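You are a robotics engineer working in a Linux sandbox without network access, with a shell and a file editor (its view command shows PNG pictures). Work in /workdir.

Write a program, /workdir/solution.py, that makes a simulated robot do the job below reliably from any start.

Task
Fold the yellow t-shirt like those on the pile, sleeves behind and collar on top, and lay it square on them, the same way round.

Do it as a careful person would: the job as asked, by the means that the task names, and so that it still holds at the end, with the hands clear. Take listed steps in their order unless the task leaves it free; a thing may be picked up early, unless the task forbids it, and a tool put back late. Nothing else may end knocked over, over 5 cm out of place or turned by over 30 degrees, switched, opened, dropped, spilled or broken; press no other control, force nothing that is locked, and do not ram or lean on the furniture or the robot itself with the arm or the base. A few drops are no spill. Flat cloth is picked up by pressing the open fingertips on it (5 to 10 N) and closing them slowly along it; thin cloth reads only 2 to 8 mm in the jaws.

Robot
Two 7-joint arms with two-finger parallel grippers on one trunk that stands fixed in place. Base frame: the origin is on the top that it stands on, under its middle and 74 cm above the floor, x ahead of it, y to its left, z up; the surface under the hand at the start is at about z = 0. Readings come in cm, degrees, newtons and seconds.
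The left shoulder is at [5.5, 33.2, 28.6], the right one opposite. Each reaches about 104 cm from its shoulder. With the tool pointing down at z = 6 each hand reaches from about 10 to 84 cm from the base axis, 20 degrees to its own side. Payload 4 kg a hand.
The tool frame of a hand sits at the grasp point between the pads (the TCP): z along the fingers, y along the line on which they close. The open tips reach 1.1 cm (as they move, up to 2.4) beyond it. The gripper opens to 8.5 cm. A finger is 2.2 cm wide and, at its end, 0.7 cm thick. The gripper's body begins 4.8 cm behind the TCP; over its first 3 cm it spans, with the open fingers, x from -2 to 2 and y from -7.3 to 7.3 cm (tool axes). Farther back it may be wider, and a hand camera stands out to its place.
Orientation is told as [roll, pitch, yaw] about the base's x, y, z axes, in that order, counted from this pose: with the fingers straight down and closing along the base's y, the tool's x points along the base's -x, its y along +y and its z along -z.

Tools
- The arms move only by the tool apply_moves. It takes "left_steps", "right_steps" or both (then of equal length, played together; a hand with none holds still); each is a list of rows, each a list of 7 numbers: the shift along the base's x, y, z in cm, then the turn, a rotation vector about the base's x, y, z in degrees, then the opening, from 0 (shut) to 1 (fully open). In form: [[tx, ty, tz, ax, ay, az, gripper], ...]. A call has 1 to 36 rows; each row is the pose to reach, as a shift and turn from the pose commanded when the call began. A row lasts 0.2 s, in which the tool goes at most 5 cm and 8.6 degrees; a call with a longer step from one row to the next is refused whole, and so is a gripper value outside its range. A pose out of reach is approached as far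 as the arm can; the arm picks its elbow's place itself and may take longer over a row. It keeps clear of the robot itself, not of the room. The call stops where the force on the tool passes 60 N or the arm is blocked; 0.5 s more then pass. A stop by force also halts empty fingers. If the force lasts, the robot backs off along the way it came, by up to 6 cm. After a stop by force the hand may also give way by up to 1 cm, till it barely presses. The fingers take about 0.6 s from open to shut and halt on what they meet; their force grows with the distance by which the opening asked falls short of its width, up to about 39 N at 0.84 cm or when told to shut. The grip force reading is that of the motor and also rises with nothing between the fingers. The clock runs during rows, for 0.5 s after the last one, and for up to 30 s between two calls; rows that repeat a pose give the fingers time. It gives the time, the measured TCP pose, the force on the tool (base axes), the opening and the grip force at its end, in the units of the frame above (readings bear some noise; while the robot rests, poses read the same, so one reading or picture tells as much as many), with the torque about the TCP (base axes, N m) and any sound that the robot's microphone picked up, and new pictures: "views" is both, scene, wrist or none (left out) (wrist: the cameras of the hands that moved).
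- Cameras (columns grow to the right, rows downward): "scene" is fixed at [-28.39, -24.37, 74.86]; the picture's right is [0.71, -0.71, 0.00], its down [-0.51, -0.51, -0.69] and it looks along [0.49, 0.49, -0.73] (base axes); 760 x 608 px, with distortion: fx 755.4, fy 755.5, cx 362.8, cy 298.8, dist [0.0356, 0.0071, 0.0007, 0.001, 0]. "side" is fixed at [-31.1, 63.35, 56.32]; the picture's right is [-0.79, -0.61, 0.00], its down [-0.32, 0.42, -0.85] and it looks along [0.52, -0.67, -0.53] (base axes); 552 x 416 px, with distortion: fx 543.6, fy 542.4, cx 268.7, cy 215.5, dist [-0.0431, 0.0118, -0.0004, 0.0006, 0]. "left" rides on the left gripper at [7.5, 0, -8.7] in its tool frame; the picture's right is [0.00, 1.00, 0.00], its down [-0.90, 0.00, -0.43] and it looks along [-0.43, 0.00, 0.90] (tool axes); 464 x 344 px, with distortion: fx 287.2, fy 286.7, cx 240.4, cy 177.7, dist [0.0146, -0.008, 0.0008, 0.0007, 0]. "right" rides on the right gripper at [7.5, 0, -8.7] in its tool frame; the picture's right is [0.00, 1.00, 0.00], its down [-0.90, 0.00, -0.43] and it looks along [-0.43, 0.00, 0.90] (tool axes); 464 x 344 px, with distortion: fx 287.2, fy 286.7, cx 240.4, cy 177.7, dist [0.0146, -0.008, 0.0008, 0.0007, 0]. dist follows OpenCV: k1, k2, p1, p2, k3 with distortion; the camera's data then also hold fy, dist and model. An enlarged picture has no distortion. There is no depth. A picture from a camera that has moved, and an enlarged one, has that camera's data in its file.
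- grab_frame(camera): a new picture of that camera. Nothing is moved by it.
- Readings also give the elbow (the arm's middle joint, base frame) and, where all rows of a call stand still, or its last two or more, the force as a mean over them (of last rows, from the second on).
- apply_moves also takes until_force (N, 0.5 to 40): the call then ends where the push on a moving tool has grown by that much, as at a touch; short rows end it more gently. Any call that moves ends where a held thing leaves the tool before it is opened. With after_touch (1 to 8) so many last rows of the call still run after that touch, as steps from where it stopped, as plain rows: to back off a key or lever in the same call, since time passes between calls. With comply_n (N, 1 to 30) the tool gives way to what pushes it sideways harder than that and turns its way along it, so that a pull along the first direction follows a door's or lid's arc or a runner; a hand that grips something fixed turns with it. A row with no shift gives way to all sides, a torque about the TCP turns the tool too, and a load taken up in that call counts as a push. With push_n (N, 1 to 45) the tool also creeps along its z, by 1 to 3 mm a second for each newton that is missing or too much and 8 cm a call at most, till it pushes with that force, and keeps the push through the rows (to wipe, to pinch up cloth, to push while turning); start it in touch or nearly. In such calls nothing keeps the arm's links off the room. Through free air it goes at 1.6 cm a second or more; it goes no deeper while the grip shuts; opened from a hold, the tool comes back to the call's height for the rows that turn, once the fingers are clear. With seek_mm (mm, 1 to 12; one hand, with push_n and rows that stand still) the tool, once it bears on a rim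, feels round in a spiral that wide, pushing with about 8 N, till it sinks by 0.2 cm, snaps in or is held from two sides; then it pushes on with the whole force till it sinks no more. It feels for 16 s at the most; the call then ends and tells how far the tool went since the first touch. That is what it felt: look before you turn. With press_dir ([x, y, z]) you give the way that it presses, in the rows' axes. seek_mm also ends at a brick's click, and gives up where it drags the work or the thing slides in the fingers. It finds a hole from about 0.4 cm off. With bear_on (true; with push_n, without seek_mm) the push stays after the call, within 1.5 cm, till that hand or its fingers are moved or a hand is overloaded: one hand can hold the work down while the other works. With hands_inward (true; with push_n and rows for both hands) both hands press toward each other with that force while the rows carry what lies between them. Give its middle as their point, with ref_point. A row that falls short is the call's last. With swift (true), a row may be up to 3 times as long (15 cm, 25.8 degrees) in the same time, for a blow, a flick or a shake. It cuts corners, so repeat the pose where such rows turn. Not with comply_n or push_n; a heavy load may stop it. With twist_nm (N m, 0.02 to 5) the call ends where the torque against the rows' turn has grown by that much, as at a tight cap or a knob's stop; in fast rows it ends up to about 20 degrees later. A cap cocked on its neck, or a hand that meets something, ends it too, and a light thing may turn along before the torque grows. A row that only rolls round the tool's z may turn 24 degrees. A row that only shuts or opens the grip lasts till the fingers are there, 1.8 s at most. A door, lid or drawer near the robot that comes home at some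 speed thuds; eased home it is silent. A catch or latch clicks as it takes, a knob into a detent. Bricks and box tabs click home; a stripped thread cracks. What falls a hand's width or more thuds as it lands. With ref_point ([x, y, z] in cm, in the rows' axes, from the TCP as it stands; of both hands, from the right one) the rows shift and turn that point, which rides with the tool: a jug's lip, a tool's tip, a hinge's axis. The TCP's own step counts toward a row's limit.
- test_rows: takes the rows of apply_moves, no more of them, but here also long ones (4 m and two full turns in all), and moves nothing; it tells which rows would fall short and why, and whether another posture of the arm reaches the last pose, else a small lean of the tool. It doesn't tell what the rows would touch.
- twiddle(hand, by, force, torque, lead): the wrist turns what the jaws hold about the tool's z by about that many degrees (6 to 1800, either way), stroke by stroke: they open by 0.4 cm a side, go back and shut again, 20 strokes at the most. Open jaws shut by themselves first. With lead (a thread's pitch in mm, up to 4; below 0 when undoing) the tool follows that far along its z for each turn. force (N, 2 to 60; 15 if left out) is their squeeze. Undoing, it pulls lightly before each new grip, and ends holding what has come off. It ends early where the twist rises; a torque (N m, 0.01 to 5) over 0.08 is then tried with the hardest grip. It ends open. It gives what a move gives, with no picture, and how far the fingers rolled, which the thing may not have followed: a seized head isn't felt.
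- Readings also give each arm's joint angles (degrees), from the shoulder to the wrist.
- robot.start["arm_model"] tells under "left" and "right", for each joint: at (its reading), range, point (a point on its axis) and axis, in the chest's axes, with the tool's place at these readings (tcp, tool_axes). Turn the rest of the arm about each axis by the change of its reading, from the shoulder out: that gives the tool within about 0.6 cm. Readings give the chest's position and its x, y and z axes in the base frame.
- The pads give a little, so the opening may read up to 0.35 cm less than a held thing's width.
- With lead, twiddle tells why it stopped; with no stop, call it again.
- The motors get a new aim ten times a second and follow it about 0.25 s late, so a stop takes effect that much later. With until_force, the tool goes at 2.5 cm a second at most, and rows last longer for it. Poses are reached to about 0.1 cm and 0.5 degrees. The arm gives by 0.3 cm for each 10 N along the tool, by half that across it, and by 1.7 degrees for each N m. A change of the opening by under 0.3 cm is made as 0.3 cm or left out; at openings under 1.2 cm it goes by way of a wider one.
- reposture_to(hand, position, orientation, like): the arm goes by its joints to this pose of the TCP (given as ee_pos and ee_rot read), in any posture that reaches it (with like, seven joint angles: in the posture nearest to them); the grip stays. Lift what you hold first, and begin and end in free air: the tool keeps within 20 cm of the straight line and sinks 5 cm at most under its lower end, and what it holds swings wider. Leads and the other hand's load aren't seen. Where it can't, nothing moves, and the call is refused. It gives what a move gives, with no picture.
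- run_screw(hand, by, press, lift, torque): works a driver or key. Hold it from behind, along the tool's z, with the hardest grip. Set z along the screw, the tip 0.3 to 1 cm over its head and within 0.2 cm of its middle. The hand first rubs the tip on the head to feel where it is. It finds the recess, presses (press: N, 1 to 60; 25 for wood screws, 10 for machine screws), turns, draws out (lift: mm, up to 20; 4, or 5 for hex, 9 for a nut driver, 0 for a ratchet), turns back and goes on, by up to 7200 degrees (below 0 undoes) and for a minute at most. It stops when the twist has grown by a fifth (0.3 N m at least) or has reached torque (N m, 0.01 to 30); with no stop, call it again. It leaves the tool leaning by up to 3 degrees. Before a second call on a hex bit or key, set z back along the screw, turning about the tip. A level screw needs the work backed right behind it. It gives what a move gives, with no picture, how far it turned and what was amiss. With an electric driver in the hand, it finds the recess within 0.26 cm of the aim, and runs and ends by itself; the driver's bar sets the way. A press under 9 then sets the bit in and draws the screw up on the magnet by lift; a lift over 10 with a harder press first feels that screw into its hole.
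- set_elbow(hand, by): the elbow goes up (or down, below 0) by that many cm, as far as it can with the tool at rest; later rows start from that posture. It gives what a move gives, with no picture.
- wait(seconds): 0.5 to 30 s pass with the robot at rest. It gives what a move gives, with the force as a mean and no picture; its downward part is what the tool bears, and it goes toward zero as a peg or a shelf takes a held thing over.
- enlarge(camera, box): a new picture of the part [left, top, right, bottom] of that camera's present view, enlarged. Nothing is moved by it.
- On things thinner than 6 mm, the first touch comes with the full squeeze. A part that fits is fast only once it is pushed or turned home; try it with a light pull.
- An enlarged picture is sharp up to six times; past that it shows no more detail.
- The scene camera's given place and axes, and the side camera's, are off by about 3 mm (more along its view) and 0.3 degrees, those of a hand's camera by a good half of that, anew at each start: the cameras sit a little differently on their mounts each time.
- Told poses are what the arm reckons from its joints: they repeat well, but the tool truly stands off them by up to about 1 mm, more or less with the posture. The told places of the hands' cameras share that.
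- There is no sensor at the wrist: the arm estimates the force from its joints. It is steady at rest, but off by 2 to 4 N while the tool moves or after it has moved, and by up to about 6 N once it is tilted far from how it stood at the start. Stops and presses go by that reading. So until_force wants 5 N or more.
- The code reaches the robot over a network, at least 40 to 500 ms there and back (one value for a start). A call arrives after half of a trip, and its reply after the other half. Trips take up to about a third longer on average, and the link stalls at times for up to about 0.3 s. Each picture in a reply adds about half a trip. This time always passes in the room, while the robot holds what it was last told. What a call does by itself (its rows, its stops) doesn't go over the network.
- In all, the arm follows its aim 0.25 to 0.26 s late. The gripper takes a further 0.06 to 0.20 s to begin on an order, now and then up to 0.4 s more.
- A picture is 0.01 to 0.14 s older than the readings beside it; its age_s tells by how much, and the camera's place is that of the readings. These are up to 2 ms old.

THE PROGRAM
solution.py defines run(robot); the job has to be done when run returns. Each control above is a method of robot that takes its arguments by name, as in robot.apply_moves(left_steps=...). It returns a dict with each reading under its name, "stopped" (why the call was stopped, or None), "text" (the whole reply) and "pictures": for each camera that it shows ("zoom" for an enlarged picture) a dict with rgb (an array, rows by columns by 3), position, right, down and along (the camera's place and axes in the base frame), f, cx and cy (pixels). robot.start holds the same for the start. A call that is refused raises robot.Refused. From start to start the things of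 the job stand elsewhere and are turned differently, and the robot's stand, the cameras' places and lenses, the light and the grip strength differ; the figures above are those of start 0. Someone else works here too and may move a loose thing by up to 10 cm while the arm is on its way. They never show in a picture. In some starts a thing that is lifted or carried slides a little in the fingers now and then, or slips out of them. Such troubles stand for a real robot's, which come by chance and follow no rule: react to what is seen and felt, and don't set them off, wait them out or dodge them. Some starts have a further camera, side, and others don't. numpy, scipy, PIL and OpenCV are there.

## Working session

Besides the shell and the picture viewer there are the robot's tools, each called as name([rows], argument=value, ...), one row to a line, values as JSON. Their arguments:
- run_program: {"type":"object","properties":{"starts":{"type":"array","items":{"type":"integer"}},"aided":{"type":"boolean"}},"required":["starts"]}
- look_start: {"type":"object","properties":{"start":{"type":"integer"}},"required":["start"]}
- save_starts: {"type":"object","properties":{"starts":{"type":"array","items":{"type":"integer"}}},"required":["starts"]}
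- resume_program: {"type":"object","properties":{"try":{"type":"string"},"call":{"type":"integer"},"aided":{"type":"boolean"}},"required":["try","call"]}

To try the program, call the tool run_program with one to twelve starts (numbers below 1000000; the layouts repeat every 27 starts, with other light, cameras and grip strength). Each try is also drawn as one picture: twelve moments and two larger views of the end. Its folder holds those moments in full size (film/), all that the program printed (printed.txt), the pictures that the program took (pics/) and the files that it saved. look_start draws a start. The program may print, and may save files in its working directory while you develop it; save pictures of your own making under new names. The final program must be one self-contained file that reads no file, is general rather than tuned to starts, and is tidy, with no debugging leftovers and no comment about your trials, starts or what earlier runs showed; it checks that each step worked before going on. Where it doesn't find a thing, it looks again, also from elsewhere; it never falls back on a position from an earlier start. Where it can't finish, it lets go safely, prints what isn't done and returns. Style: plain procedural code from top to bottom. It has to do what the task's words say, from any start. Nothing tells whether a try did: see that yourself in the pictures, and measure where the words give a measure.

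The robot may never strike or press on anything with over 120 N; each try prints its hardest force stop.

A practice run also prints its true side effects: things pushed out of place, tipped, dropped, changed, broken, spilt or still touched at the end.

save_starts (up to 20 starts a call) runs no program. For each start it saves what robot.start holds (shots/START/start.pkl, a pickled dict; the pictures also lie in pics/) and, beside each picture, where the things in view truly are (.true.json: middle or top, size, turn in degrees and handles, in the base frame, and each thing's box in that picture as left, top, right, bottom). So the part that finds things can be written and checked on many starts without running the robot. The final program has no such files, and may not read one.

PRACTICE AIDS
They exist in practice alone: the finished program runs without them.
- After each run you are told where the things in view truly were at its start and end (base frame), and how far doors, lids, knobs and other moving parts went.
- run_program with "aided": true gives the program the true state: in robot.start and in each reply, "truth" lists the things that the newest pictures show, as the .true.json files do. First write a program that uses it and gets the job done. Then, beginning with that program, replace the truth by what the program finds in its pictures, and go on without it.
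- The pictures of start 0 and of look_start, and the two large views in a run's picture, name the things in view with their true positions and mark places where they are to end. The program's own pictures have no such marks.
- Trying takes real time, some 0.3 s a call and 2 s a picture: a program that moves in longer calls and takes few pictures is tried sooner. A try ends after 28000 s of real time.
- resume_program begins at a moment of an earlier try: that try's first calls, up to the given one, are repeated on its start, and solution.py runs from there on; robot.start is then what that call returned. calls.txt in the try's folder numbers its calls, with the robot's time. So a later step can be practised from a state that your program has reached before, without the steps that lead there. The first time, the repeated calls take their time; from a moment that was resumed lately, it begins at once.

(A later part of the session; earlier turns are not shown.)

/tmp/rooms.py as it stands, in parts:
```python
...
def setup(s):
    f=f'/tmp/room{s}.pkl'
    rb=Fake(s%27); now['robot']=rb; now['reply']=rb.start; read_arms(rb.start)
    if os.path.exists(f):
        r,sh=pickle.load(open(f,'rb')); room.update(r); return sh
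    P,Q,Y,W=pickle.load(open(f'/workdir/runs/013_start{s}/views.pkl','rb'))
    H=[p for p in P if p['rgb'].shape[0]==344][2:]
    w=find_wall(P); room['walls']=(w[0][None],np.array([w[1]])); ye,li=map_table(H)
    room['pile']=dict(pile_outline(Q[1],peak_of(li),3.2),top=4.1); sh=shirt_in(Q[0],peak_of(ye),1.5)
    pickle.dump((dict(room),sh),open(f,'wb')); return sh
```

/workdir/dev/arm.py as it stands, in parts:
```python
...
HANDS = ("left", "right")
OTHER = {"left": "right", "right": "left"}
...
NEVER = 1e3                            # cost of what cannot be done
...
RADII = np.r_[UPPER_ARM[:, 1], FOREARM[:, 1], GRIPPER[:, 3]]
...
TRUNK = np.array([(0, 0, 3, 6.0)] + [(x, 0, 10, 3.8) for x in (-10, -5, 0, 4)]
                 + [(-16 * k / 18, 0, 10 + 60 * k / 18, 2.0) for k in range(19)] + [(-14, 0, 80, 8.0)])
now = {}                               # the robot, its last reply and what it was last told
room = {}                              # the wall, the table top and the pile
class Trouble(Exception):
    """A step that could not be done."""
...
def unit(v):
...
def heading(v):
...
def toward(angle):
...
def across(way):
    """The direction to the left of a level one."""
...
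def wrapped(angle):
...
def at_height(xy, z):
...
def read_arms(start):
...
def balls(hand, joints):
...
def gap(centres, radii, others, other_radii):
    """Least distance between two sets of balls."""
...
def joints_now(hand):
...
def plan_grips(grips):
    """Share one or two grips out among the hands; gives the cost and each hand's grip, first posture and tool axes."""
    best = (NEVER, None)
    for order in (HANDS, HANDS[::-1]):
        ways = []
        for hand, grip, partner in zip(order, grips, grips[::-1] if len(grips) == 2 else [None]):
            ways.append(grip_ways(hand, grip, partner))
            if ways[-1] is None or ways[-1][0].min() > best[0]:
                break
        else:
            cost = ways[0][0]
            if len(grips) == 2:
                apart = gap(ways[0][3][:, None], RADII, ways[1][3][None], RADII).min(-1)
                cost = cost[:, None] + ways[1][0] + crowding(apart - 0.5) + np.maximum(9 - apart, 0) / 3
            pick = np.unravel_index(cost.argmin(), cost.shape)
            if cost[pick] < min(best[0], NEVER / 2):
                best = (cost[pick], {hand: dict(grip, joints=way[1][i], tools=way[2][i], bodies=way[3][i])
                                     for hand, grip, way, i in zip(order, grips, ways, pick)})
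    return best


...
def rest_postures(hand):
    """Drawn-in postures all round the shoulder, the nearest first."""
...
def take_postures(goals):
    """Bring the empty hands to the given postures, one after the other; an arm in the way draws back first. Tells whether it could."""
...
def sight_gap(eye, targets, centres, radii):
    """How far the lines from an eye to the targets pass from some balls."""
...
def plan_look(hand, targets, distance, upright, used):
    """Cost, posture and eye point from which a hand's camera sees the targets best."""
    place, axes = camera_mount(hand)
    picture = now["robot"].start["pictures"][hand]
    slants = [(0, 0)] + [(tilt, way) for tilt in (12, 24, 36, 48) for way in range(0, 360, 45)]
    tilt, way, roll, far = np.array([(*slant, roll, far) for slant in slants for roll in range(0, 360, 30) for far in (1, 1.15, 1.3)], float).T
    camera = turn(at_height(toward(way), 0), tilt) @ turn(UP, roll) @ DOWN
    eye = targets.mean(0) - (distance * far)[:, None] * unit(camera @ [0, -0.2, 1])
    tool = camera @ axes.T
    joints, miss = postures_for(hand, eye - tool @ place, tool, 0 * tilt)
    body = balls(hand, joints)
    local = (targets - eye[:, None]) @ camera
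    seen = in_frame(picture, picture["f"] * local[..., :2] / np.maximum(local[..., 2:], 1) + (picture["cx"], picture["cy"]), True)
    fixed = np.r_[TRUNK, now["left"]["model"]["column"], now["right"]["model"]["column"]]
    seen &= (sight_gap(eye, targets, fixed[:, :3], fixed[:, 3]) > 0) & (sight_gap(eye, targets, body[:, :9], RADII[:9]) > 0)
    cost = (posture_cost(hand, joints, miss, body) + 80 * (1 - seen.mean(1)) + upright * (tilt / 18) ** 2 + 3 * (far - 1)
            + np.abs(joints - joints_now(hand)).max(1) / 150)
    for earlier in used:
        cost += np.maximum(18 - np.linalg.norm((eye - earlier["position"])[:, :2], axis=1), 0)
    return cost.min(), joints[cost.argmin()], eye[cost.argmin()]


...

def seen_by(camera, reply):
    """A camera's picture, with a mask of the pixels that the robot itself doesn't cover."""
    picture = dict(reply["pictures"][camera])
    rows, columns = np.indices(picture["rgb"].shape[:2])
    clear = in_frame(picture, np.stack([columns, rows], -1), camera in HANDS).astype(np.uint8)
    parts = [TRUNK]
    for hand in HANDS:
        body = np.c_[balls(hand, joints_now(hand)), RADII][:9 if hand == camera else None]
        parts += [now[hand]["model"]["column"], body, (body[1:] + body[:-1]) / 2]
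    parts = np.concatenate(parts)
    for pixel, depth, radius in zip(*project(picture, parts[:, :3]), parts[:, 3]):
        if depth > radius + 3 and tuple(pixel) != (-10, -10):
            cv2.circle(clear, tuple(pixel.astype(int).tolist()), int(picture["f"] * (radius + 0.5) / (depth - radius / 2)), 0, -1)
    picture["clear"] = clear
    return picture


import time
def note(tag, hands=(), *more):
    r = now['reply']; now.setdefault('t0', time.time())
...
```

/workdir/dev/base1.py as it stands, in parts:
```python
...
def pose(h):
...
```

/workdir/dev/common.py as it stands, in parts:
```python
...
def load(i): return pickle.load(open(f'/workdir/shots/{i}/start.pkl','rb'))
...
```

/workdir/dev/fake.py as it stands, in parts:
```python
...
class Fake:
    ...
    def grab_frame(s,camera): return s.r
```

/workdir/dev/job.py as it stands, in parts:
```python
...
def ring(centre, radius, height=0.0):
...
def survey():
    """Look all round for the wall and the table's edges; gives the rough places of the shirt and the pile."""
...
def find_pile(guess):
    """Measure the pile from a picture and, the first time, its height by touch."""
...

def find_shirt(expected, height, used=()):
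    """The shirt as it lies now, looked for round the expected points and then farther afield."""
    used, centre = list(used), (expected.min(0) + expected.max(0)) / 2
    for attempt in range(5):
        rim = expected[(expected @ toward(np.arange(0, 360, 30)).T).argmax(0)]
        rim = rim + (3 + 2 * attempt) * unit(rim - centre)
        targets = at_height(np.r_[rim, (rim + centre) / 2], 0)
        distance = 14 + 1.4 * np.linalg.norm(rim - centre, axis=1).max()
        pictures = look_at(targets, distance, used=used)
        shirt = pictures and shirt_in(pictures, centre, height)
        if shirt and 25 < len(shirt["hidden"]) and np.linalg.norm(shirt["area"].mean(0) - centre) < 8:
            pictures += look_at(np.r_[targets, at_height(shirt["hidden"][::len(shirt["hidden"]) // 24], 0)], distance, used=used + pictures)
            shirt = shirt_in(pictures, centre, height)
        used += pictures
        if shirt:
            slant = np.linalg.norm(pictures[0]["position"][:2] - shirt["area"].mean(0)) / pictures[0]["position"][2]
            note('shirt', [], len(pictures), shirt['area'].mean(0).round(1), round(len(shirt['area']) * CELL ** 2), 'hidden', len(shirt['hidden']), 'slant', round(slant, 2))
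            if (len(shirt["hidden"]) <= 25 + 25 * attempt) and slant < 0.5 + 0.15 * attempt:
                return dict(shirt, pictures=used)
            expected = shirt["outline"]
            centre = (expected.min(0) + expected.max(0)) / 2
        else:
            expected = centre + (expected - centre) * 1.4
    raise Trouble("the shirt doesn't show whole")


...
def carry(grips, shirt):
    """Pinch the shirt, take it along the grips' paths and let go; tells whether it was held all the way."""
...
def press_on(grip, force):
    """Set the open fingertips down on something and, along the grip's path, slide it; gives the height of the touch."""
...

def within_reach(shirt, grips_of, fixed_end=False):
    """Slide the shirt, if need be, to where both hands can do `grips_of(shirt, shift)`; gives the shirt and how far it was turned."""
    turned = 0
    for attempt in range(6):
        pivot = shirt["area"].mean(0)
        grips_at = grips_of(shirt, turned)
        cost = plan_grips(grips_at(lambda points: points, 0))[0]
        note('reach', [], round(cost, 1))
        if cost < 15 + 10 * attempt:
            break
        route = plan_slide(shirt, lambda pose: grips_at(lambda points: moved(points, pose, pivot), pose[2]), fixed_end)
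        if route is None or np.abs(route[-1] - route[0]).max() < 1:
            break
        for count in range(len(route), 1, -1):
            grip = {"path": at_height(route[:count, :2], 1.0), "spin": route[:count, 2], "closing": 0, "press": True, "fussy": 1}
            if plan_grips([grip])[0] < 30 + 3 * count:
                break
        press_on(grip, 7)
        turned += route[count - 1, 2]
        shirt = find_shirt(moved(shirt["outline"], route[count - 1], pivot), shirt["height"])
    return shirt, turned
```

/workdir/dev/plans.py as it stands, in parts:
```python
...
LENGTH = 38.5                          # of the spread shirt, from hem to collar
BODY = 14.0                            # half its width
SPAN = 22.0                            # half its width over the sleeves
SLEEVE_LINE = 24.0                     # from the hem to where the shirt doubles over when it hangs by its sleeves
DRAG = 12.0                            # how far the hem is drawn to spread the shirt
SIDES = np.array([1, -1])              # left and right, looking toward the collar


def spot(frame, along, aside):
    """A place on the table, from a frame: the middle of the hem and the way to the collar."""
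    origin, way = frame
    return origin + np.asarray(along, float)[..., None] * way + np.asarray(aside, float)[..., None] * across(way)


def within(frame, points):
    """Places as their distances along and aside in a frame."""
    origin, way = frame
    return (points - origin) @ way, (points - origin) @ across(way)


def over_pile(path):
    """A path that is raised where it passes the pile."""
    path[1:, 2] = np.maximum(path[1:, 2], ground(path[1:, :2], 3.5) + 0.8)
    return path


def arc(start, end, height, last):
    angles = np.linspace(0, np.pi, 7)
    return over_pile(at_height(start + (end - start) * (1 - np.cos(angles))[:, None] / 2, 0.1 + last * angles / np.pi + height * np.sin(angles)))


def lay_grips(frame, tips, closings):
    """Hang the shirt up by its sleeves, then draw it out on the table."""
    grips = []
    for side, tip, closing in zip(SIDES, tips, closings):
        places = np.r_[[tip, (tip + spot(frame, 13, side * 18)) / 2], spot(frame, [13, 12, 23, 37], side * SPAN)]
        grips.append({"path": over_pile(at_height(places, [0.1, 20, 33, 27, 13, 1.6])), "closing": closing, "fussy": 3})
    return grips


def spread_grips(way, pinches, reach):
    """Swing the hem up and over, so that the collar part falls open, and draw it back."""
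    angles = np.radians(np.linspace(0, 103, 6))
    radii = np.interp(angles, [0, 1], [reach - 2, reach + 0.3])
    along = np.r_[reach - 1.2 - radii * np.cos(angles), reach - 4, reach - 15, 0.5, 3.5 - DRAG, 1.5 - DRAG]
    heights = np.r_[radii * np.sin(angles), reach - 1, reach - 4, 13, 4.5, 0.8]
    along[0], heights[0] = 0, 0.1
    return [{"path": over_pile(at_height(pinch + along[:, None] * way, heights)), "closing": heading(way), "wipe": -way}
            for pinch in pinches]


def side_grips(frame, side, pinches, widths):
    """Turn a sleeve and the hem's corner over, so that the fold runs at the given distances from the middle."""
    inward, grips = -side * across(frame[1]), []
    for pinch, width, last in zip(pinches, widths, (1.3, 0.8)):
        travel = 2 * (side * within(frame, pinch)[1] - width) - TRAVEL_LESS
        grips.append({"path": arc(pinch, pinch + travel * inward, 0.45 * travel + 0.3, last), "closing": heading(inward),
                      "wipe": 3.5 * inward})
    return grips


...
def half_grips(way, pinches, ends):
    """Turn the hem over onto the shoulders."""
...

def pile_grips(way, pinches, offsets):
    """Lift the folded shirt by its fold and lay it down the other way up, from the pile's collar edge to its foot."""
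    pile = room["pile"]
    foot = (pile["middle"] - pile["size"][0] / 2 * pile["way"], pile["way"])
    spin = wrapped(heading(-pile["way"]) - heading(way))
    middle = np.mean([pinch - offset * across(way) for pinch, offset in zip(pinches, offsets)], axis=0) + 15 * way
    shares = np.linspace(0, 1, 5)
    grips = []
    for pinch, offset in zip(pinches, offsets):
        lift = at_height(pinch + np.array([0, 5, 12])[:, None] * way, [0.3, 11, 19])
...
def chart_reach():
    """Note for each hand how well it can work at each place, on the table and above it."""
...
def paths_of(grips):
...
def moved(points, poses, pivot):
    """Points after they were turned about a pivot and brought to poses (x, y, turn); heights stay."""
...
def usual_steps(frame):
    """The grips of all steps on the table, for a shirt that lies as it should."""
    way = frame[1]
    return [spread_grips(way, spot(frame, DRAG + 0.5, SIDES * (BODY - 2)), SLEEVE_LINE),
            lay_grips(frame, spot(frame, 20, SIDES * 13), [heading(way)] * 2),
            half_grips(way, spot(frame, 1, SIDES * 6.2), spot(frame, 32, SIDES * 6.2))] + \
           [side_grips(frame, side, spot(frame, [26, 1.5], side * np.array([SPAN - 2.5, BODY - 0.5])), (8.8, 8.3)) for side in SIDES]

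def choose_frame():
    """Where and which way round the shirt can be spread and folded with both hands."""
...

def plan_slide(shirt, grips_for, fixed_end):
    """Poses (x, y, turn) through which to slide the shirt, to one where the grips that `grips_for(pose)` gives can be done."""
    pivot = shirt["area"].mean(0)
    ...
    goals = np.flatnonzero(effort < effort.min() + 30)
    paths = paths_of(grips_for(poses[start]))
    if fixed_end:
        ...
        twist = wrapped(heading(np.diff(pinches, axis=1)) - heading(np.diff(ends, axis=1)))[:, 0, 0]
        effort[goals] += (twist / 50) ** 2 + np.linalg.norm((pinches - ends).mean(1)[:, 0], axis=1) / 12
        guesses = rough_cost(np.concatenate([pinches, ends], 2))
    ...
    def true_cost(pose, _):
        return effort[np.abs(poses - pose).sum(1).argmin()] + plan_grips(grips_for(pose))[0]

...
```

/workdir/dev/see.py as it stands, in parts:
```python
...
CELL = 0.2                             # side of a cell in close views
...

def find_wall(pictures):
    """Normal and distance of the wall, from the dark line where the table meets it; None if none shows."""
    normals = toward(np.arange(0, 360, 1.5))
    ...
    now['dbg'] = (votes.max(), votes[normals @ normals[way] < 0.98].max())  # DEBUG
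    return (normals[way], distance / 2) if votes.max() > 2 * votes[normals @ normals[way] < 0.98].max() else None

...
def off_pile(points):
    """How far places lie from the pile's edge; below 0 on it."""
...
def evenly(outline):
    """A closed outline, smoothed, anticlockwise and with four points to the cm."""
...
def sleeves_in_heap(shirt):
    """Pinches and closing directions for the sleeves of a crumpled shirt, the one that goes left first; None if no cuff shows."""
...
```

```bash
cd /workdir; python - <<'E'
s=open('dev/arm.py').read()
a=s.index('    return cost.min(), joints[cost.argmin()], eye[cost.argmin()]'); b=s.index('def seen_by')
s=s[:a]+'''    picks = []
    for i in np.argsort(cost)[:200]:
        if cost[i] < NEVER and len(picks) < 5 and all(np.abs(joints[i] - joints[k])[:6].max() > 25 for k in picks):
            picks.append(i)
    return [(cost[i], hand, joints[i], eye[i]) for i in picks]


def look_at(targets, distance, upright=1.0, used=()):
    """A list with a hand camera's picture of the targets, taken away from the used pictures; empty if no hand gets there."""
    plans = [plan for hand in HANDS for plan in plan_look(hand, targets, distance, upright, used)]
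    for cost, hand, joints, eye in sorted(plans, key=lambda plan: plan[0]):
        other = OTHER[hand]
        rests = np.r_[[joints_now(other)], rest_postures(other)]
        bodies = balls(other, rests)
        spare = np.minimum(sight_gap(eye, targets, bodies, RADII).min(1), gap(bodies, RADII, balls(hand, joints), RADII) - 3)
        pick = np.minimum(spare, 3).argmax()
        if take_postures({hand: joints, other: rests[pick]} if pick else {hand: joints}):
            note('look', [], hand, round(cost, 1))
            return [seen_by(hand, now["robot"].grab_frame(camera=hand))]
        note('no way to look', [], hand, round(cost, 1))
    return []


'''+s[b:]
s=s.replace('''"""Cost, posture and eye point from which a hand's camera sees the targets best."""''','''"""A few unlike ways for a hand's camera to see the targets well, each with its cost, hand, posture and eye point."""''')
a=s.index('import time\ndef note')
open('dev/note.py','w').write('''import time, os, traceback
def note(tag, hands=(), *more):
    r = now['reply']; now.setdefault('t0', time.time())
    with open('log.txt', 'a') as f:
        print(f"[{time.time()-now['t0']:.0f}s t={r['t']}]", tag, *more, 'STOP '+str(r['stopped'])[:120] if r['stopped'] and hands else '', file=f)
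        if tag != 'hop':
            for h in hands: print('    ', h, r[h+'_ee_pos'], r[h+'_ee_rot'], 'F', r[h+'_contact_force'], 'open', r[h+'_opening'], np.round(r[h+'_joint angles']).astype(int).tolist(), file=f)
        if hands and 'short' in r['text']: print('     SHORT', [l for l in r['text'].split('\\n') if 'short' in l], file=f)
        for t in r.get('truth', []) or []:
            if 'yellow' in t['name']:
                if t != now.get('Y') and tag != 'hop': print('     own', t['own_corners'], 'neck', t['neck'], 'open', t['lies_open'], 'top', t['top_z'], file=f)
                now['Y'] = t
            if 'white' in t['name']: now['Wh'] = (t['centre'], t['yaw'] + 90)
def keep(tag, shirt, **more):
    import pickle
    now['kept'] = now.get('kept', 0) + 1
    pickle.dump((tag, shirt, room, now.get('Y'), more), open(f"state{now['kept']:02d}.pkl", 'wb'))
def variant(*options):
    try: return options[int(os.getcwd().split('start')[-1].split('_')[0]) // 27 % len(options)]
    except ValueError: return options[0]
''')
s=s[:a].rstrip()+"\nexec(open('/workdir/dev/note.py').read())  # DEBUG\n"
open('dev/arm.py','w').write(s)

s=open('dev/see.py').read()
s=s.replace('''def find_wall(pictures):
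    """Normal and distance of the wall, from the dark line where the table meets it; None if none shows."""''','''def find_wall(pictures, lead):
    """Normal and distance of the wall, from the dark line where the table meets it; None if no line leads the others enough."""''')
s=s.replace("if votes.max() > 2 * votes[","if votes.max() > lead * votes[")
s+='''

def spot(frame, along, aside):
    """A place on the table, from a frame: the middle of the hem and the way to the collar."""
    origin, way = frame
    return origin + np.asarray(along, float)[..., None] * way + np.asarray(aside, float)[..., None] * across(way)


def within(frame, points):
    """Places as their distances along and aside in a frame."""
    origin, way = frame
    return (points - origin) @ way, (points - origin) @ across(way)


def extents(values, keys, rows):
    """The highest and the lowest of the values whose keys lie near each of the rows."""
    near = [values[np.abs(keys - row) < max(0.6, np.abs(keys - row).min() + 0.3)] for row in np.atleast_1d(rows)]
    return np.array([(part.max(), part.min()) for part in near])


def ends_at(shirt, frame, asides):
    """Where the shirt ends toward the collar and toward the hem, at these distances aside."""
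    return extents(*within(frame, shirt["area"]), asides)


def edges_at(shirt, frame, alongs):
    """Where the shirt ends to the left and to the right, at these distances along."""
    return extents(*within(frame, shirt["area"])[::-1], alongs)


def frame_of(shirt):
    """The frame that the shirt's straight edges give, with about the expected way."""
    chords, angle = np.roll(shirt["outline"], -20, 0) - shirt["outline"], heading(shirt["way"])
    for width in (25, 15, 10, 10):
        off = (heading(chords) - angle + 45) % 90 - 45
        angle += np.average(off, weights=np.exp(-(off / width) ** 2))
    frame = (shirt["area"].mean(0), toward(angle))
    foot = np.median(ends_at(shirt, frame, np.arange(-5, 6))[:, 1])
    return spot(frame, foot, np.median(edges_at(shirt, frame, foot + np.arange(3, 14)), axis=0).mean()), frame[1]


def neck_of(shirt, frame):
    """The middle between the two tips of the collar, or None if they don't show."""
    hull = shirt["outline"][np.sort(cv2.convexHull(shirt["outline"].astype(np.float32), returnPoints=False)[:, 0])]
    middles, widths = (hull + np.roll(hull, 1, 0)) / 2, np.linalg.norm(hull - np.roll(hull, 1, 0), axis=1)
    along, aside = within(frame, middles)
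    fits = (along > 28) & (np.abs(aside) < 4.5) & (widths > 6.5) & (widths < 13)
    return middles[fits][along[fits].argmax()] if fits.any() else None
'''
open('dev/see.py','w').write(s)

s=open('dev/plans.py').read()
a=s.index('def spot('); b=s.index('def over_pile'); s=s[:a]+s[b:]
a=s.index('def spread_grips'); b=s.index('def side_grips')
s=s[:a]+'''def spread_grips(way, pinches, reach, drag):
    """Swing the hem up and over, so that the collar part falls open, and draw it back."""
    angles = np.radians(np.linspace(0, 103, 6))
    radii = np.interp(angles, [0, 1], [reach - 2, reach + 0.3])
    along = np.r_[reach - 1.2 - radii * np.cos(angles), reach - 4, reach - 15, 6.5 - drag / 2, 3.5 - drag, 1.5 - drag]
    heights = np.r_[radii * np.sin(angles), reach - 1, reach - 4, 13, 4.5, 0.8]
    along[0], heights[0] = 0, 0.1
    return [{"path": over_pile(at_height(pinch + along[:, None] * way, heights)), "closing": heading(way), "wipe": -way}
            for pinch in pinches]


def smooth_grips(way, pinches):
    """Draw the shoulders away from the hem, to take out folds across the chest."""
    if variant(0, 1) == 0:
        return [{"path": at_height(pinch + np.array([-1.5, 3.5])[:, None] * way, 0.1), "closing": heading(way) + 90, "press": True, "fussy": 3}
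                for pinch in pinches]
    return [{"path": over_pile(at_height(pinch + np.array([0, 0.5, 2.5, 5, 6])[:, None] * way, [0.1, 5, 8, 4, 0.8])), "closing": heading(way), "wipe": 1.5 * way, "fussy": 8}
            for pinch in pinches]


'''+s[b:]
s=s.replace("def pile_grips(way, pinches, offsets):","def pile_grips(way, pinches, offsets, length):")
s=s.replace('''foot = (pile["middle"] - pile["size"][0] / 2 * pile["way"], pile["way"])''','''foot = (pile["middle"] - length / 2 * pile["way"], pile["way"])''')
s=s.replace("SLEEVE_LINE),\n","SLEEVE_LINE, DRAG),\n")
s=s.replace("(8.8, 8.3))","FOLD_AT)").replace("SIDES = np.array","FOLD_AT = np.array([8.8, 8.2])          # from the middle to a side fold, at the sleeve and at the hem\nSIDES = np.array")
s=s.replace('''def plan_slide(shirt, grips_for, fixed_end):
    """Poses (x, y, turn) through which to slide the shirt, to one where the grips that `grips_for(pose)` gives can be done."""''','''def slid(shirt, pose):
    """The shirt as it would lie with its middle at a pose."""
    pivot = shirt["area"].mean(0)
    return dict(shirt, way=toward(heading(shirt["way"]) + pose[2]), **{part: moved(shirt[part], pose, pivot) for part in ("area", "outline")})


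def plan_slide(shirt, grips_of, fixed_end):
    """Poses (x, y, turn) through which to slide the shirt, to one where its grips can be done; None if there is none."""''')
s=s.replace("paths_of(grips_for(poses[start]))","paths_of(grips_of(shirt))").replace("plan_grips(grips_for(pose))[0]","plan_grips(grips_of(slid(shirt, pose)))[0]")
open('dev/plans.py','w').write(s)

s=open('dev/job.py').read()
s=s.replace('''def find_shirt(expected, height, used=()):
    """The shirt as it lies now, looked for round the expected points and then farther afield."""''','''def find_shirt(expected, way, height, used=()):
    """The shirt as it lies now, looked for round the expected points and then farther afield; `way` is about that of its collar."""''')
s=s.replace("return dict(shirt, pictures=used)","keep('look', dict(shirt, way=way, pictures=pictures))  # DEBUG\n                return dict(shirt, way=way, pictures=used)")
a=s.index('def within_reach')
s=s[:a]+'''def within_reach(shirt, grips_of, fixed_end=False):
    """Slide the shirt, if need be, to where both hands can do its grips; gives the shirt as it then lies."""
    for attempt in range(6):
        cost = plan_grips(grips_of(shirt))[0]
        note('reach', [], round(cost, 1))
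        if cost < 16 + 12 * attempt:
            break
        route = plan_slide(shirt, grips_of, fixed_end)
        if route is None or np.abs(route[-1] - route[0]).max() < 1:
            break
        for count in range(len(route), 1, -1):
            grip = {"path": at_height(route[:count, :2], 1.0), "spin": route[:count, 2], "closing": 0, "press": True, "fussy": 1}
            if plan_grips([grip])[0] < 15 + 2 * count:
                break
        press_on(grip, 7)
        shirt = slid(shirt, route[count - 1])
        shirt = find_shirt(shirt["outline"], shirt["way"], shirt["height"])
    return shirt


# ---------------------------------------------------------------- the steps

def patch(frame, low, high, half):
    return spot(frame, [low, low, high, high], np.array([-1, 1, 1, -1]) * half)


def size_of(shirt):
    along, aside = within(frame_of(shirt), shirt["area"])
    return np.percentile(along, 99.9), np.ptp(np.percentile(aside, (0.1, 99.9)))


def sleeve_tips(shirt, frame):
    """The middles of the outermost ends to the left and to the right."""
    aside = within(frame, shirt["area"])[1]
    return np.array([shirt["area"][side * aside > (side * aside).max() - 1.6].mean(0) for side in SIDES])


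def lay_out(shirt, frame):
    """Take the crumpled shirt by its sleeves and lay it out face down; its collar part is then still doubled over."""
    def grips_of(shirt):
        sleeves = sleeves_in_heap(shirt) if size_of(shirt)[1] < 1.5 * SPAN else None
        return lay_grips(frame, *(sleeves or (sleeve_tips(shirt, frame_of(shirt)), [heading(shirt["way"]) + 90] * 2)))

    for _ in range(4):
        if size_of(shirt)[1] < 1.5 * SPAN and sleeves_in_heap(shirt) is None:
            shirt = find_shirt(shirt["outline"], shirt["way"], shirt["height"], shirt["pictures"])
        shirt = within_reach(shirt, grips_of, fixed_end=True)
        note('=== lay')
        held = carry(grips_of(shirt), shirt)
        shirt = find_shirt(np.r_[patch(frame, DRAG, DRAG + SLEEVE_LINE, BODY), patch(frame, 33, 37, SPAN)] if held else shirt["outline"], frame[1], 0.5)
        length, width = size_of(shirt)
        note('laid', [], round(length, 1), round(width, 1), 'print', len(shirt['print']) * CELL ** 2)
        if width > 1.75 * SPAN and length > SLEEVE_LINE - 4:
            return shirt
    raise Trouble("the shirt isn't laid out")


def spread(shirt, place):
    """Open the doubled collar part and pull the shirt smooth."""
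    for _ in range(3):
        frame = frame_of(shirt)
        reach = np.median(ends_at(shirt, frame, np.arange(-12, 13, 2))[:, 0])
        if reach > (LENGTH + SLEEVE_LINE) / 2 - 2:
            break
        asides = np.median(edges_at(shirt, frame, np.arange(2, 6)), axis=0) - 2 * SIDES
        pinches = spot(frame, ends_at(shirt, frame, asides)[:, 1] + 0.6, asides)
        drag = np.clip(within(place, frame[0])[0], 4, DRAG + 2)
        note('=== spread', [], round(reach, 1), round(drag, 1))
        carry(spread_grips(frame[1], pinches, min(reach, SLEEVE_LINE + 1), drag), shirt)
        shirt = find_shirt(np.r_[patch(frame, -drag, LENGTH - drag, BODY), patch(frame, 22 - drag, 32 - drag, SPAN)], frame[1], 0.4)
    else:
        raise Trouble("the shirt isn't spread")
    for _ in range(2):
        frame = frame_of(shirt)
        note('spread size', [], np.round(size_of(shirt), 1), neck_of(shirt, frame))
        if size_of(shirt)[0] > LENGTH - 1:
            break
        grips = smooth_grips(frame[1], spot(frame, ends_at(shirt, frame, SIDES * 9.5)[:, 0] - 0.8, SIDES * 9.5))
        if plan_grips(grips)[1] is None:
            break
        note('=== smooth', [], variant('press', 'pinch'))
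        carry(grips, shirt)
        shirt = find_shirt(np.r_[shirt["outline"], shirt["outline"] + 3 * frame[1]], frame[1], 0.4)
    note('smooth size', [], np.round(size_of(shirt), 1))
    return shirt


def middle_line(shirt, folded, half):
    """The frame through the middles of hem and collar; with one side folded, the hem's is `half` in from the other edge."""
    frame = frame_of(shirt)
    edges = np.median(edges_at(shirt, frame, np.arange(2, 9)), axis=0)
    if folded:
        frame = (spot(frame, 0, edges[SIDES != folded][0] + folded * half), frame[1])
    neck = neck_of(shirt, frame)
    note('neck', [], neck is not None and np.round(within(frame, neck), 1), edges.round(1))
    return (frame if neck is None else (frame[0], unit(neck - frame[0]))), np.ptp(edges) / 2


def fold_sides(shirt):
    """Fold each side in, with its sleeve."""
    frame, half = middle_line(shirt, 0, 0)
    widths, folded = FOLD_AT, 0
    for side in SIDES[np.argsort(off_pile(sleeve_tips(shirt, frame)))]:
        column = int(side < 0)
        for attempt in range(3):
            tip = sleeve_tips(shirt, frame)[column]
            along, aside = within(frame, tip)
            while off_pile(tip) < 3.5 and side * aside > BODY + 2:
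                aside -= side * 0.5
                along = ends_at(shirt, frame, aside).mean()
                tip = spot(frame, along, aside)
            corner = edges_at(shirt, frame, 2)[0, column] - side * 0.4
            corner = spot(frame, ends_at(shirt, frame, corner - side * 1.5)[0, 1] + 1.4, corner)
            note('=== side', [], side, np.round([*within(frame, tip), *within(frame, corner)], 1), np.round(widths, 1))
            held = carry(side_grips(frame, side, (tip, corner), widths), shirt)
            shirt = find_shirt(shirt["outline"][side * within(frame, shirt["outline"])[1] < (11 if held else SPAN + 5)], frame[1], 0.6)
            edges = side * edges_at(shirt, frame, np.arange(2, 33, 2))[:, column]
            note('side edges', [], edges.round(1))
            if edges.max() < BODY - 1:
                break
            frame = frame if folded else middle_line(shirt, side, half)[0]
        else:
            raise Trouble("a side isn't folded in")
        if not folded:
            folded, frame = side, middle_line(shirt, side, half)[0]
            reached = side * edges_at(shirt, frame, np.arange(2, 33, 2))[:, column]
            note('reached', [], reached.round(1))
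            widths = FOLD_AT + np.clip(FOLD_AT - [np.median(reached[9:]), np.median(reached[:4])], -2, 2) / 2
    return shirt


def fold_in_half(shirt):
    """Fold the hem up to the shoulders."""
    def grips_of(shirt):
        frame = frame_of(shirt)
        edges = edges_at(shirt, frame, [1.5, 2.5]).mean(0)
        offsets = SIDES * max(np.ptp(edges) / 2 - 2.2, 6)
        pinches = spot(frame, ends_at(shirt, frame, edges.mean() + offsets)[:, 1] + 1, edges.mean() + offsets)
        middle = np.median(edges_at(shirt, frame, np.arange(24, 33)), axis=0).mean()
        return half_grips(frame[1], pinches, spot(frame, LENGTH - 7, middle + 1.03 * offsets))

    for _ in range(3):
        shirt = within_reach(shirt, grips_of)
        frame = frame_of(shirt)
        note('=== half', [], np.round(size_of(shirt), 1), np.ptp(edges_at(shirt, frame, np.arange(2, 33, 3)), axis=1).round(1))
        held = carry(grips_of(shirt), shirt)
        shirt = find_shirt(patch(frame, LENGTH / 2 - 1 if held else 0, LENGTH + 1, 10), frame[1], 1.2)
        note('stack', [], np.round(size_of(shirt), 1))
        if size_of(shirt)[0] < 0.7 * LENGTH:
            return shirt
    raise Trouble("the shirt isn't folded in half")


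def put_on_pile(shirt):
    """Lay the folded shirt on the pile, face up."""
    def grips_of(shirt):
        frame = frame_of(shirt)
        edges = edges_at(shirt, frame, [2, 3, 4]).mean(0)
        asides = edges.mean() + SIDES * max(np.ptp(edges) / 2 - 2.2, 6)
        pinches = spot(frame, ends_at(shirt, frame, asides)[:, 1] + 1, asides)
        return pile_grips(frame[1], pinches, 1.03 * asides, np.clip(size_of(shirt)[0], 18, 21))

    find_pile(room["pile"]["middle"])
    for _ in range(3):
        shirt = within_reach(shirt, grips_of, fixed_end=True)
        note('=== transfer', [], np.round(size_of(shirt), 1))
        held = carry(grips_of(shirt), shirt)
        pile = room["pile"]
        shirt = find_shirt(ring(pile["middle"], 13)[:, :2] if held else shirt["outline"], pile["way"] if held else shirt["way"], 1.0)
        if off_pile(shirt["area"].mean(0)) < 0:
            return shirt
    raise Trouble("the folded shirt isn't on the pile")


def misfit(shirt):
    """How far the shirt's middle is off the pile's, along and aside, and by how many degrees it is turned."""
    pile, frame = room["pile"], frame_of(shirt)
    middle = spot(frame, size_of(shirt)[0] / 2, 0)
    return np.array([*within((pile["middle"], pile["way"]), middle), wrapped(heading(frame[1]) - heading(pile["way"]))])


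def run(robot):
    now.update(robot=robot, reply=robot.start)
    read_arms(robot.start)
    try:
        heap, pile = survey()
        find_pile(pile)
        chart_reach()
        place = choose_frame()
        note('place', [], spot(place, LENGTH / 2, 0).round(), round(heading(place[1])), [round(plan_grips(g)[0]) for g in usual_steps(place)])
        shirt = find_shirt(ring(heap, 12)[:, :2], place[1], 1.2)
        shirt = lay_out(shirt, place)
        shirt = spread(shirt, place)
        shirt = fold_sides(shirt)
        shirt = fold_in_half(shirt)
        shirt = put_on_pile(shirt)
        note('RESULT', [], misfit(shirt).round(1), np.round(size_of(shirt), 1))
    except (Trouble, robot.Refused) as trouble:
        print("Not done:", trouble)
        note('TROUBLE', [], trouble)
    except Exception:  # DEBUG
        note('CRASH', [], traceback.format_exc()[-900:])  # DEBUG
'''
open('dev/job.py','w').write(s)
E
cat > dev/build.py <<'E'
# python dev/build.py [final] : joins the parts into solution.py
import sys,re
final='final' in sys.argv; out=''
for name in ('arm','see','plans','job'):
    t=open(f'/workdir/dev/{name}.py').read()
    t=re.sub(r'^from (arm|see|plans) import \*\n+','',t)
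    t=t.replace("exec(open('/workdir/dev/note.py').read())  # DEBUG\n",'' if final else '\n\n'+open('/workdir/dev/note.py').read())
    out+=t.rstrip()+'\n\n\n'
if final: out=''.join(l for l in out.splitlines(True) if '# DEBUG' not in l and not l.strip().startswith('note('))
open('/workdir/solution.py','w').write(out.rstrip()+'\n'); compile(out,'solution','exec'); print(len(out.splitlines()),'lines')
E
python dev/build.py; sed -i 's/find_wall(P)/find_wall(P,2)/; s/shirt_in(Q\[0\]/shirt_in([Q[0]]/' /tmp/rooms.py; rm /tmp/room*.pkl /tmp/frame*.pkl /tmp/reach*.pkl; python -m pyflakes solution.py 2>&1 | head
```

```text
1349 lines
python3.13: No module named pyflakes
```

```bash
cat > /tmp/dry.py <<'E'
import sys,os,time; sys.path.insert(0,'/tmp')
from rooms import *
import job
def shape(frame,half,h):
    poly=np.array(half+[(a,-t) for a,t in half[::-1]],float); P=spot(frame,poly[:,0],poly[:,1]); c=P.mean(0)
    g=np.arange(-40,40,CELL); pl=np.stack(np.meshgrid(g,g,indexing='ij'),-1)+c; m=cv2.fillPoly(np.zeros(pl.shape[:2],np.uint8),[((P-pl[0,0])/CELL)[:,::-1].round().astype(np.int32)],1)
    ct=max(cv2.findContours(m,cv2.RETR_EXTERNAL,cv2.CHAIN_APPROX_NONE)[0],key=len)[:,0]
    return dict(area=pl[m>0],outline=evenly(pl[ct[:,1],ct[:,0]]),height=h,print=np.zeros((0,2)),hidden=[],way=frame[1],pictures=[])
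TT=[(0,13.8),(21,14.5),(22,21),(29,23),(36,12),(38.5,5),(37,0.1)]
for s in map(int,sys.argv[1:]):
    now.clear(); room.clear(); heap=setup(s); os.makedirs(f'/tmp/d_start{s}',exist_ok=True); os.chdir(f'/tmp/d_start{s}'); open('log.txt','w'); t0=time.time()
    if s==47: heap=pickle.load(open('/tmp/room29.pkl','rb'))[1]
    W={'shirt':dict(heap,way=toward(0),pictures=[]),'n':0}
    def cf():
        f=f'/tmp/frame{s}.pkl'
        if not os.path.exists(f):
            chart_reach(); pickle.dump((choose_frame(),now['left']['reach'],now['right']['reach']),open(f,'wb'))
        W['place'],now['left']['reach'],now['right']['reach']=pickle.load(open(f,'rb')); return W['place']
    def fs(expected,way,h,used=()):
        c=expected.mean(0); job.look_at(job.ring(c,np.linalg.norm(expected-c,axis=1).max()),45); return dict(W['shirt'],way=way)
    def carry(grips,shirt,real=W.setdefault('c',getattr(job,'_c',job.carry))):
        real(grips,shirt); W['n']+=1; n=W['n']; pl=W['place']
        if n==1: W['shirt']=shape((spot(pl,12,0),pl[1]),[(0,14),(16,14.5),(21,21),(24,22.5),(24,0.1)],.5)
        if n==2: W['shirt']=shape(pl,TT,.5)
        if n==3:
            sd=np.sign(within(pl,grips[0]['path'][0,:2])[1]); sh=W['shirt']; k=sd*within(pl,sh['area'])[1]<8.8; o=sh['outline']; a,t=within(pl,o)
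            W['shirt']=dict(sh,area=sh['area'][k],outline=evenly(spot(pl,a,sd*np.minimum(sd*t,8.8))))
        if n==4: W['shirt']=shape(pl,[(0,8.3),(36,8.8),(38.5,5),(37,0.1)],.5)
        if n==5: f=frame_of(shirt); W['shirt']=shape((spot(f,19,0),f[1]),[(0,8.8),(17,8.8),(19.5,5),(18,0.1)],.5)
        if n==6: p=room['pile']; W['shirt']=shape((p['middle']-9.7*p['way'],p['way']),[(0,8.8),(17,8.8),(19.5,5),(18,0.1)],.5)
        return True
    def po(grip,force,real=getattr(job,'_p',job.press_on)):
        real(grip,force); W['shirt']=slid(W['shirt'],np.r_[grip['path'][-1,:2],grip['spin'][-1]])
    if not hasattr(job,'_c'): job._c,job._p=job.carry,job.press_on
    job.carry,job.press_on,job.find_shirt,job.choose_frame=carry,po,fs,cf
    job.survey=lambda:(np.zeros(2),0); job.find_pile=lambda g:0; job.chart_reach=lambda:0; job.has_moved=lambda *a:False
    job.run(now['robot'])
    L=open('log.txt').read().split('\n'); print(s,s%27,'%.0fs'%(time.time()-t0),L[-2][:200] if 'CRASH' not in ''.join(L) else '\n'.join(L[-12:]))
    print('    ',' | '.join(re.sub(r' \{.*','',l.split('] ',1)[1]).strip() for l in L if re.search(r'\] (place|slide plan|reach |plan)',l)),flush=True)
E
cd /tmp; export OMP_NUM_THREADS=1; timeout 570 python dry.py 34 27 29 > a.txt 2>&1 & cd /tmp; OMP_NUM_THREADS=1 timeout 570 python dry.py 45 50 39 > b.txt 2>&1; wait; cat a.txt b.txt
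```

```text
34 7 154s [30s t=128.5] RESULT [-0.1 -0.  -0. ] [19.4 17.8] 
     place [31.  5.] 165 [2, 3, 7, 1, 5] | reach 1000.0 | slide plan 5.8 1.0 [13. 14.  0.] [ 19.  10. -45.] 2.8 | plan 0.4 | reach 4.5 | plan 4.5 | plan 2.1 | plan 0.8 | plan 13.7 | reach 6.9 | plan 6.9 | reach 4.0 | plan 4.0
27 0 148s [28s t=308.1] RESULT [-0.1  0.   0.2] [19.5 17.7] 
     place [-27.  21.] 128 [7, 5, 9, 2, 5] | reach 10.4 | plan 10.4 | plan 6.5 | plan 5.5 | plan 3.1 | reach 9.1 | plan 9.1 | reach 1000.0 | slide plan 16.7 5.2 [-33.  28.   0.] [-33.  12.  60.] 1.9 | plan 0.8 | reach 11.6 | plan 11.6
29 2 107s [31s t=161.6] RESULT [-0.1  0.  -0.1] [19.4 17.7] 
     place [23. -3.] 60 [14, 5, 7, 6, 7] | reach 14.6 | plan 14.6 | plan 14.4 | plan 5.4 | plan 23.4 | reach 6.9 | plan 6.9 | reach 1000.0 | slide plan 6.9 3.3 [27.  5.  0.] [ 21. -11. 150.] 2.1 | plan 0.3 | reach 3.6 | plan 3.6
45 18 179s [66s t=264.0] RESULT [-0.1 -0.   0.2] [19.4 17.7] 
     place [-21. -17.] 38 [6, 8, 17, 10, 15] | reach 24.6 | slide plan 8.6 2.4 [ -7. -15.   0.] [-19.  -3. -15.] 1.9 | plan 2.1 | reach 6.5 | plan 6.5 | plan 6.0 | plan 10.6 | plan 16.9 | reach 16.0 | slide plan 9.8 0.5 [-21. -17.   0.] [-21. -25. -30.] 3.2 | plan 1.6 | reach 9.4 | plan 9.4 | reach 23.6 | slide plan 9.5 3.6 [-12. -24.   0.] [-18.   4. -15.] 2.5 | plan 2.1 | reach 5.9 | plan 5.9
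50 23 135s [23s t=227.6] RESULT [-0.1 -0.1 -0.1] [19.3 17.7] 
     place [-25. -23.] -38 [11, 6, 11, 5, 12] | reach 13.2 | plan 13.2 | plan 11.3 | plan 11.9 | plan 12.5 | reach 11.5 | plan 11.5 | reach 19.3 | slide plan 8.6 3.8 [-18. -29.   0.] [-24.  -9.  60.] 2.0 | plan 2.0 | reach 4.9 | plan 4.9
39 12 136s [64s t=387.0] RESULT [-0.1  0.   0.1] [19.4 17.8] 
     place [-23.  41.] 120 [24, 11, 25, 6, 33] | reach 1000.0 | slide plan 12.8 6.1 [ 12. -14.   0.] [-34.  42. -90.] 1.4 | plan 10.4 | reach 7.1 | plan 7.1 | plan 24.6 | plan 41.0 | plan 6.5 | reach 24.5 | slide plan 7.1 0.9 [-23.  41.   0.] [ -21.   39. -120.] 2.3 | plan 2.7 | reach 6.1 | plan 6.1 | reach 1000.0 | slide plan 8.3 4.9 [-12.  39.   0.] [ 22.   1. 180.] 1.8 | plan 1.6 | reach 4.2 | plan 4.2
```

```bash
cd /workdir; python - <<'E'
s=open('dev/arm.py').read()
s=s.replace('''    best = (NEVER, None)
    for order in (HANDS, HANDS[::-1]):''','''    best, tips = (NEVER, None), np.concatenate([grip["path"] for grip in grips])
    fixed = np.r_[TRUNK, now["left"]["model"]["column"], now["right"]["model"]["column"]]
    hanging = np.r_[at_height(tips[tips[:, 2] > 24, :2], 10), [(0, 0, NEVER)]]        # cloth below the raised hands
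    brushing = max(5 - gap(hanging, np.zeros(len(hanging)), fixed[:, :3], fixed[:, 3]), 0) ** 2
    for order in (HANDS, HANDS[::-1]):''')
s=s.replace("            cost = ways[0][0]\n","            cost = ways[0][0] + brushing\n")
open('dev/arm.py','w').write(s)
s=open('dev/plans.py').read()
s=s.replace("shares = np.linspace(0, 1, 5)","shares = np.linspace(0, 1, 3 + int(max(np.linalg.norm(spot(foot, 23, 0) - middle) / 8, abs(spin) / 25)))")
s=s.replace("[:, 0], axis=1) / 12","[:, 0], axis=1) / 7")
open('dev/plans.py','w').write(s)
E
python dev/build.py; cd /tmp; OMP_NUM_THREADS=1 timeout 570 python dry.py 27 34
```

```text
1352 lines
27 0 29s [27s t=269.3] RESULT [-0.1  0.   0.2] [19.5 17.7] 
     place [-27.  21.] 128 [7, 5, 9, 2, 5] | reach 10.4 | plan 10.4 | plan 6.5 | plan 5.5 | plan 3.1 | reach 9.1 | plan 9.1 | reach 1000.0 | slide plan 23.1 7.9 [-33.  28.   0.] [13. 14.  0.] 1.7 | plan 3.9 | reach 15.6 | plan 15.6
34 7 23s [22s t=130.4] RESULT [-0.1 -0.  -0. ] [19.4 17.8] 
     place [31.  5.] 165 [2, 3, 7, 1, 5] | reach 1000.0 | slide plan 6.7 2.6 [13. 14.  0.] [ 25.  10. -60.] 2.8 | plan 0.4 | reach 3.7 | plan 3.7 | plan 2.1 | plan 0.8 | plan 13.7 | reach 6.9 | plan 6.9 | reach 4.3 | plan 4.3
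```

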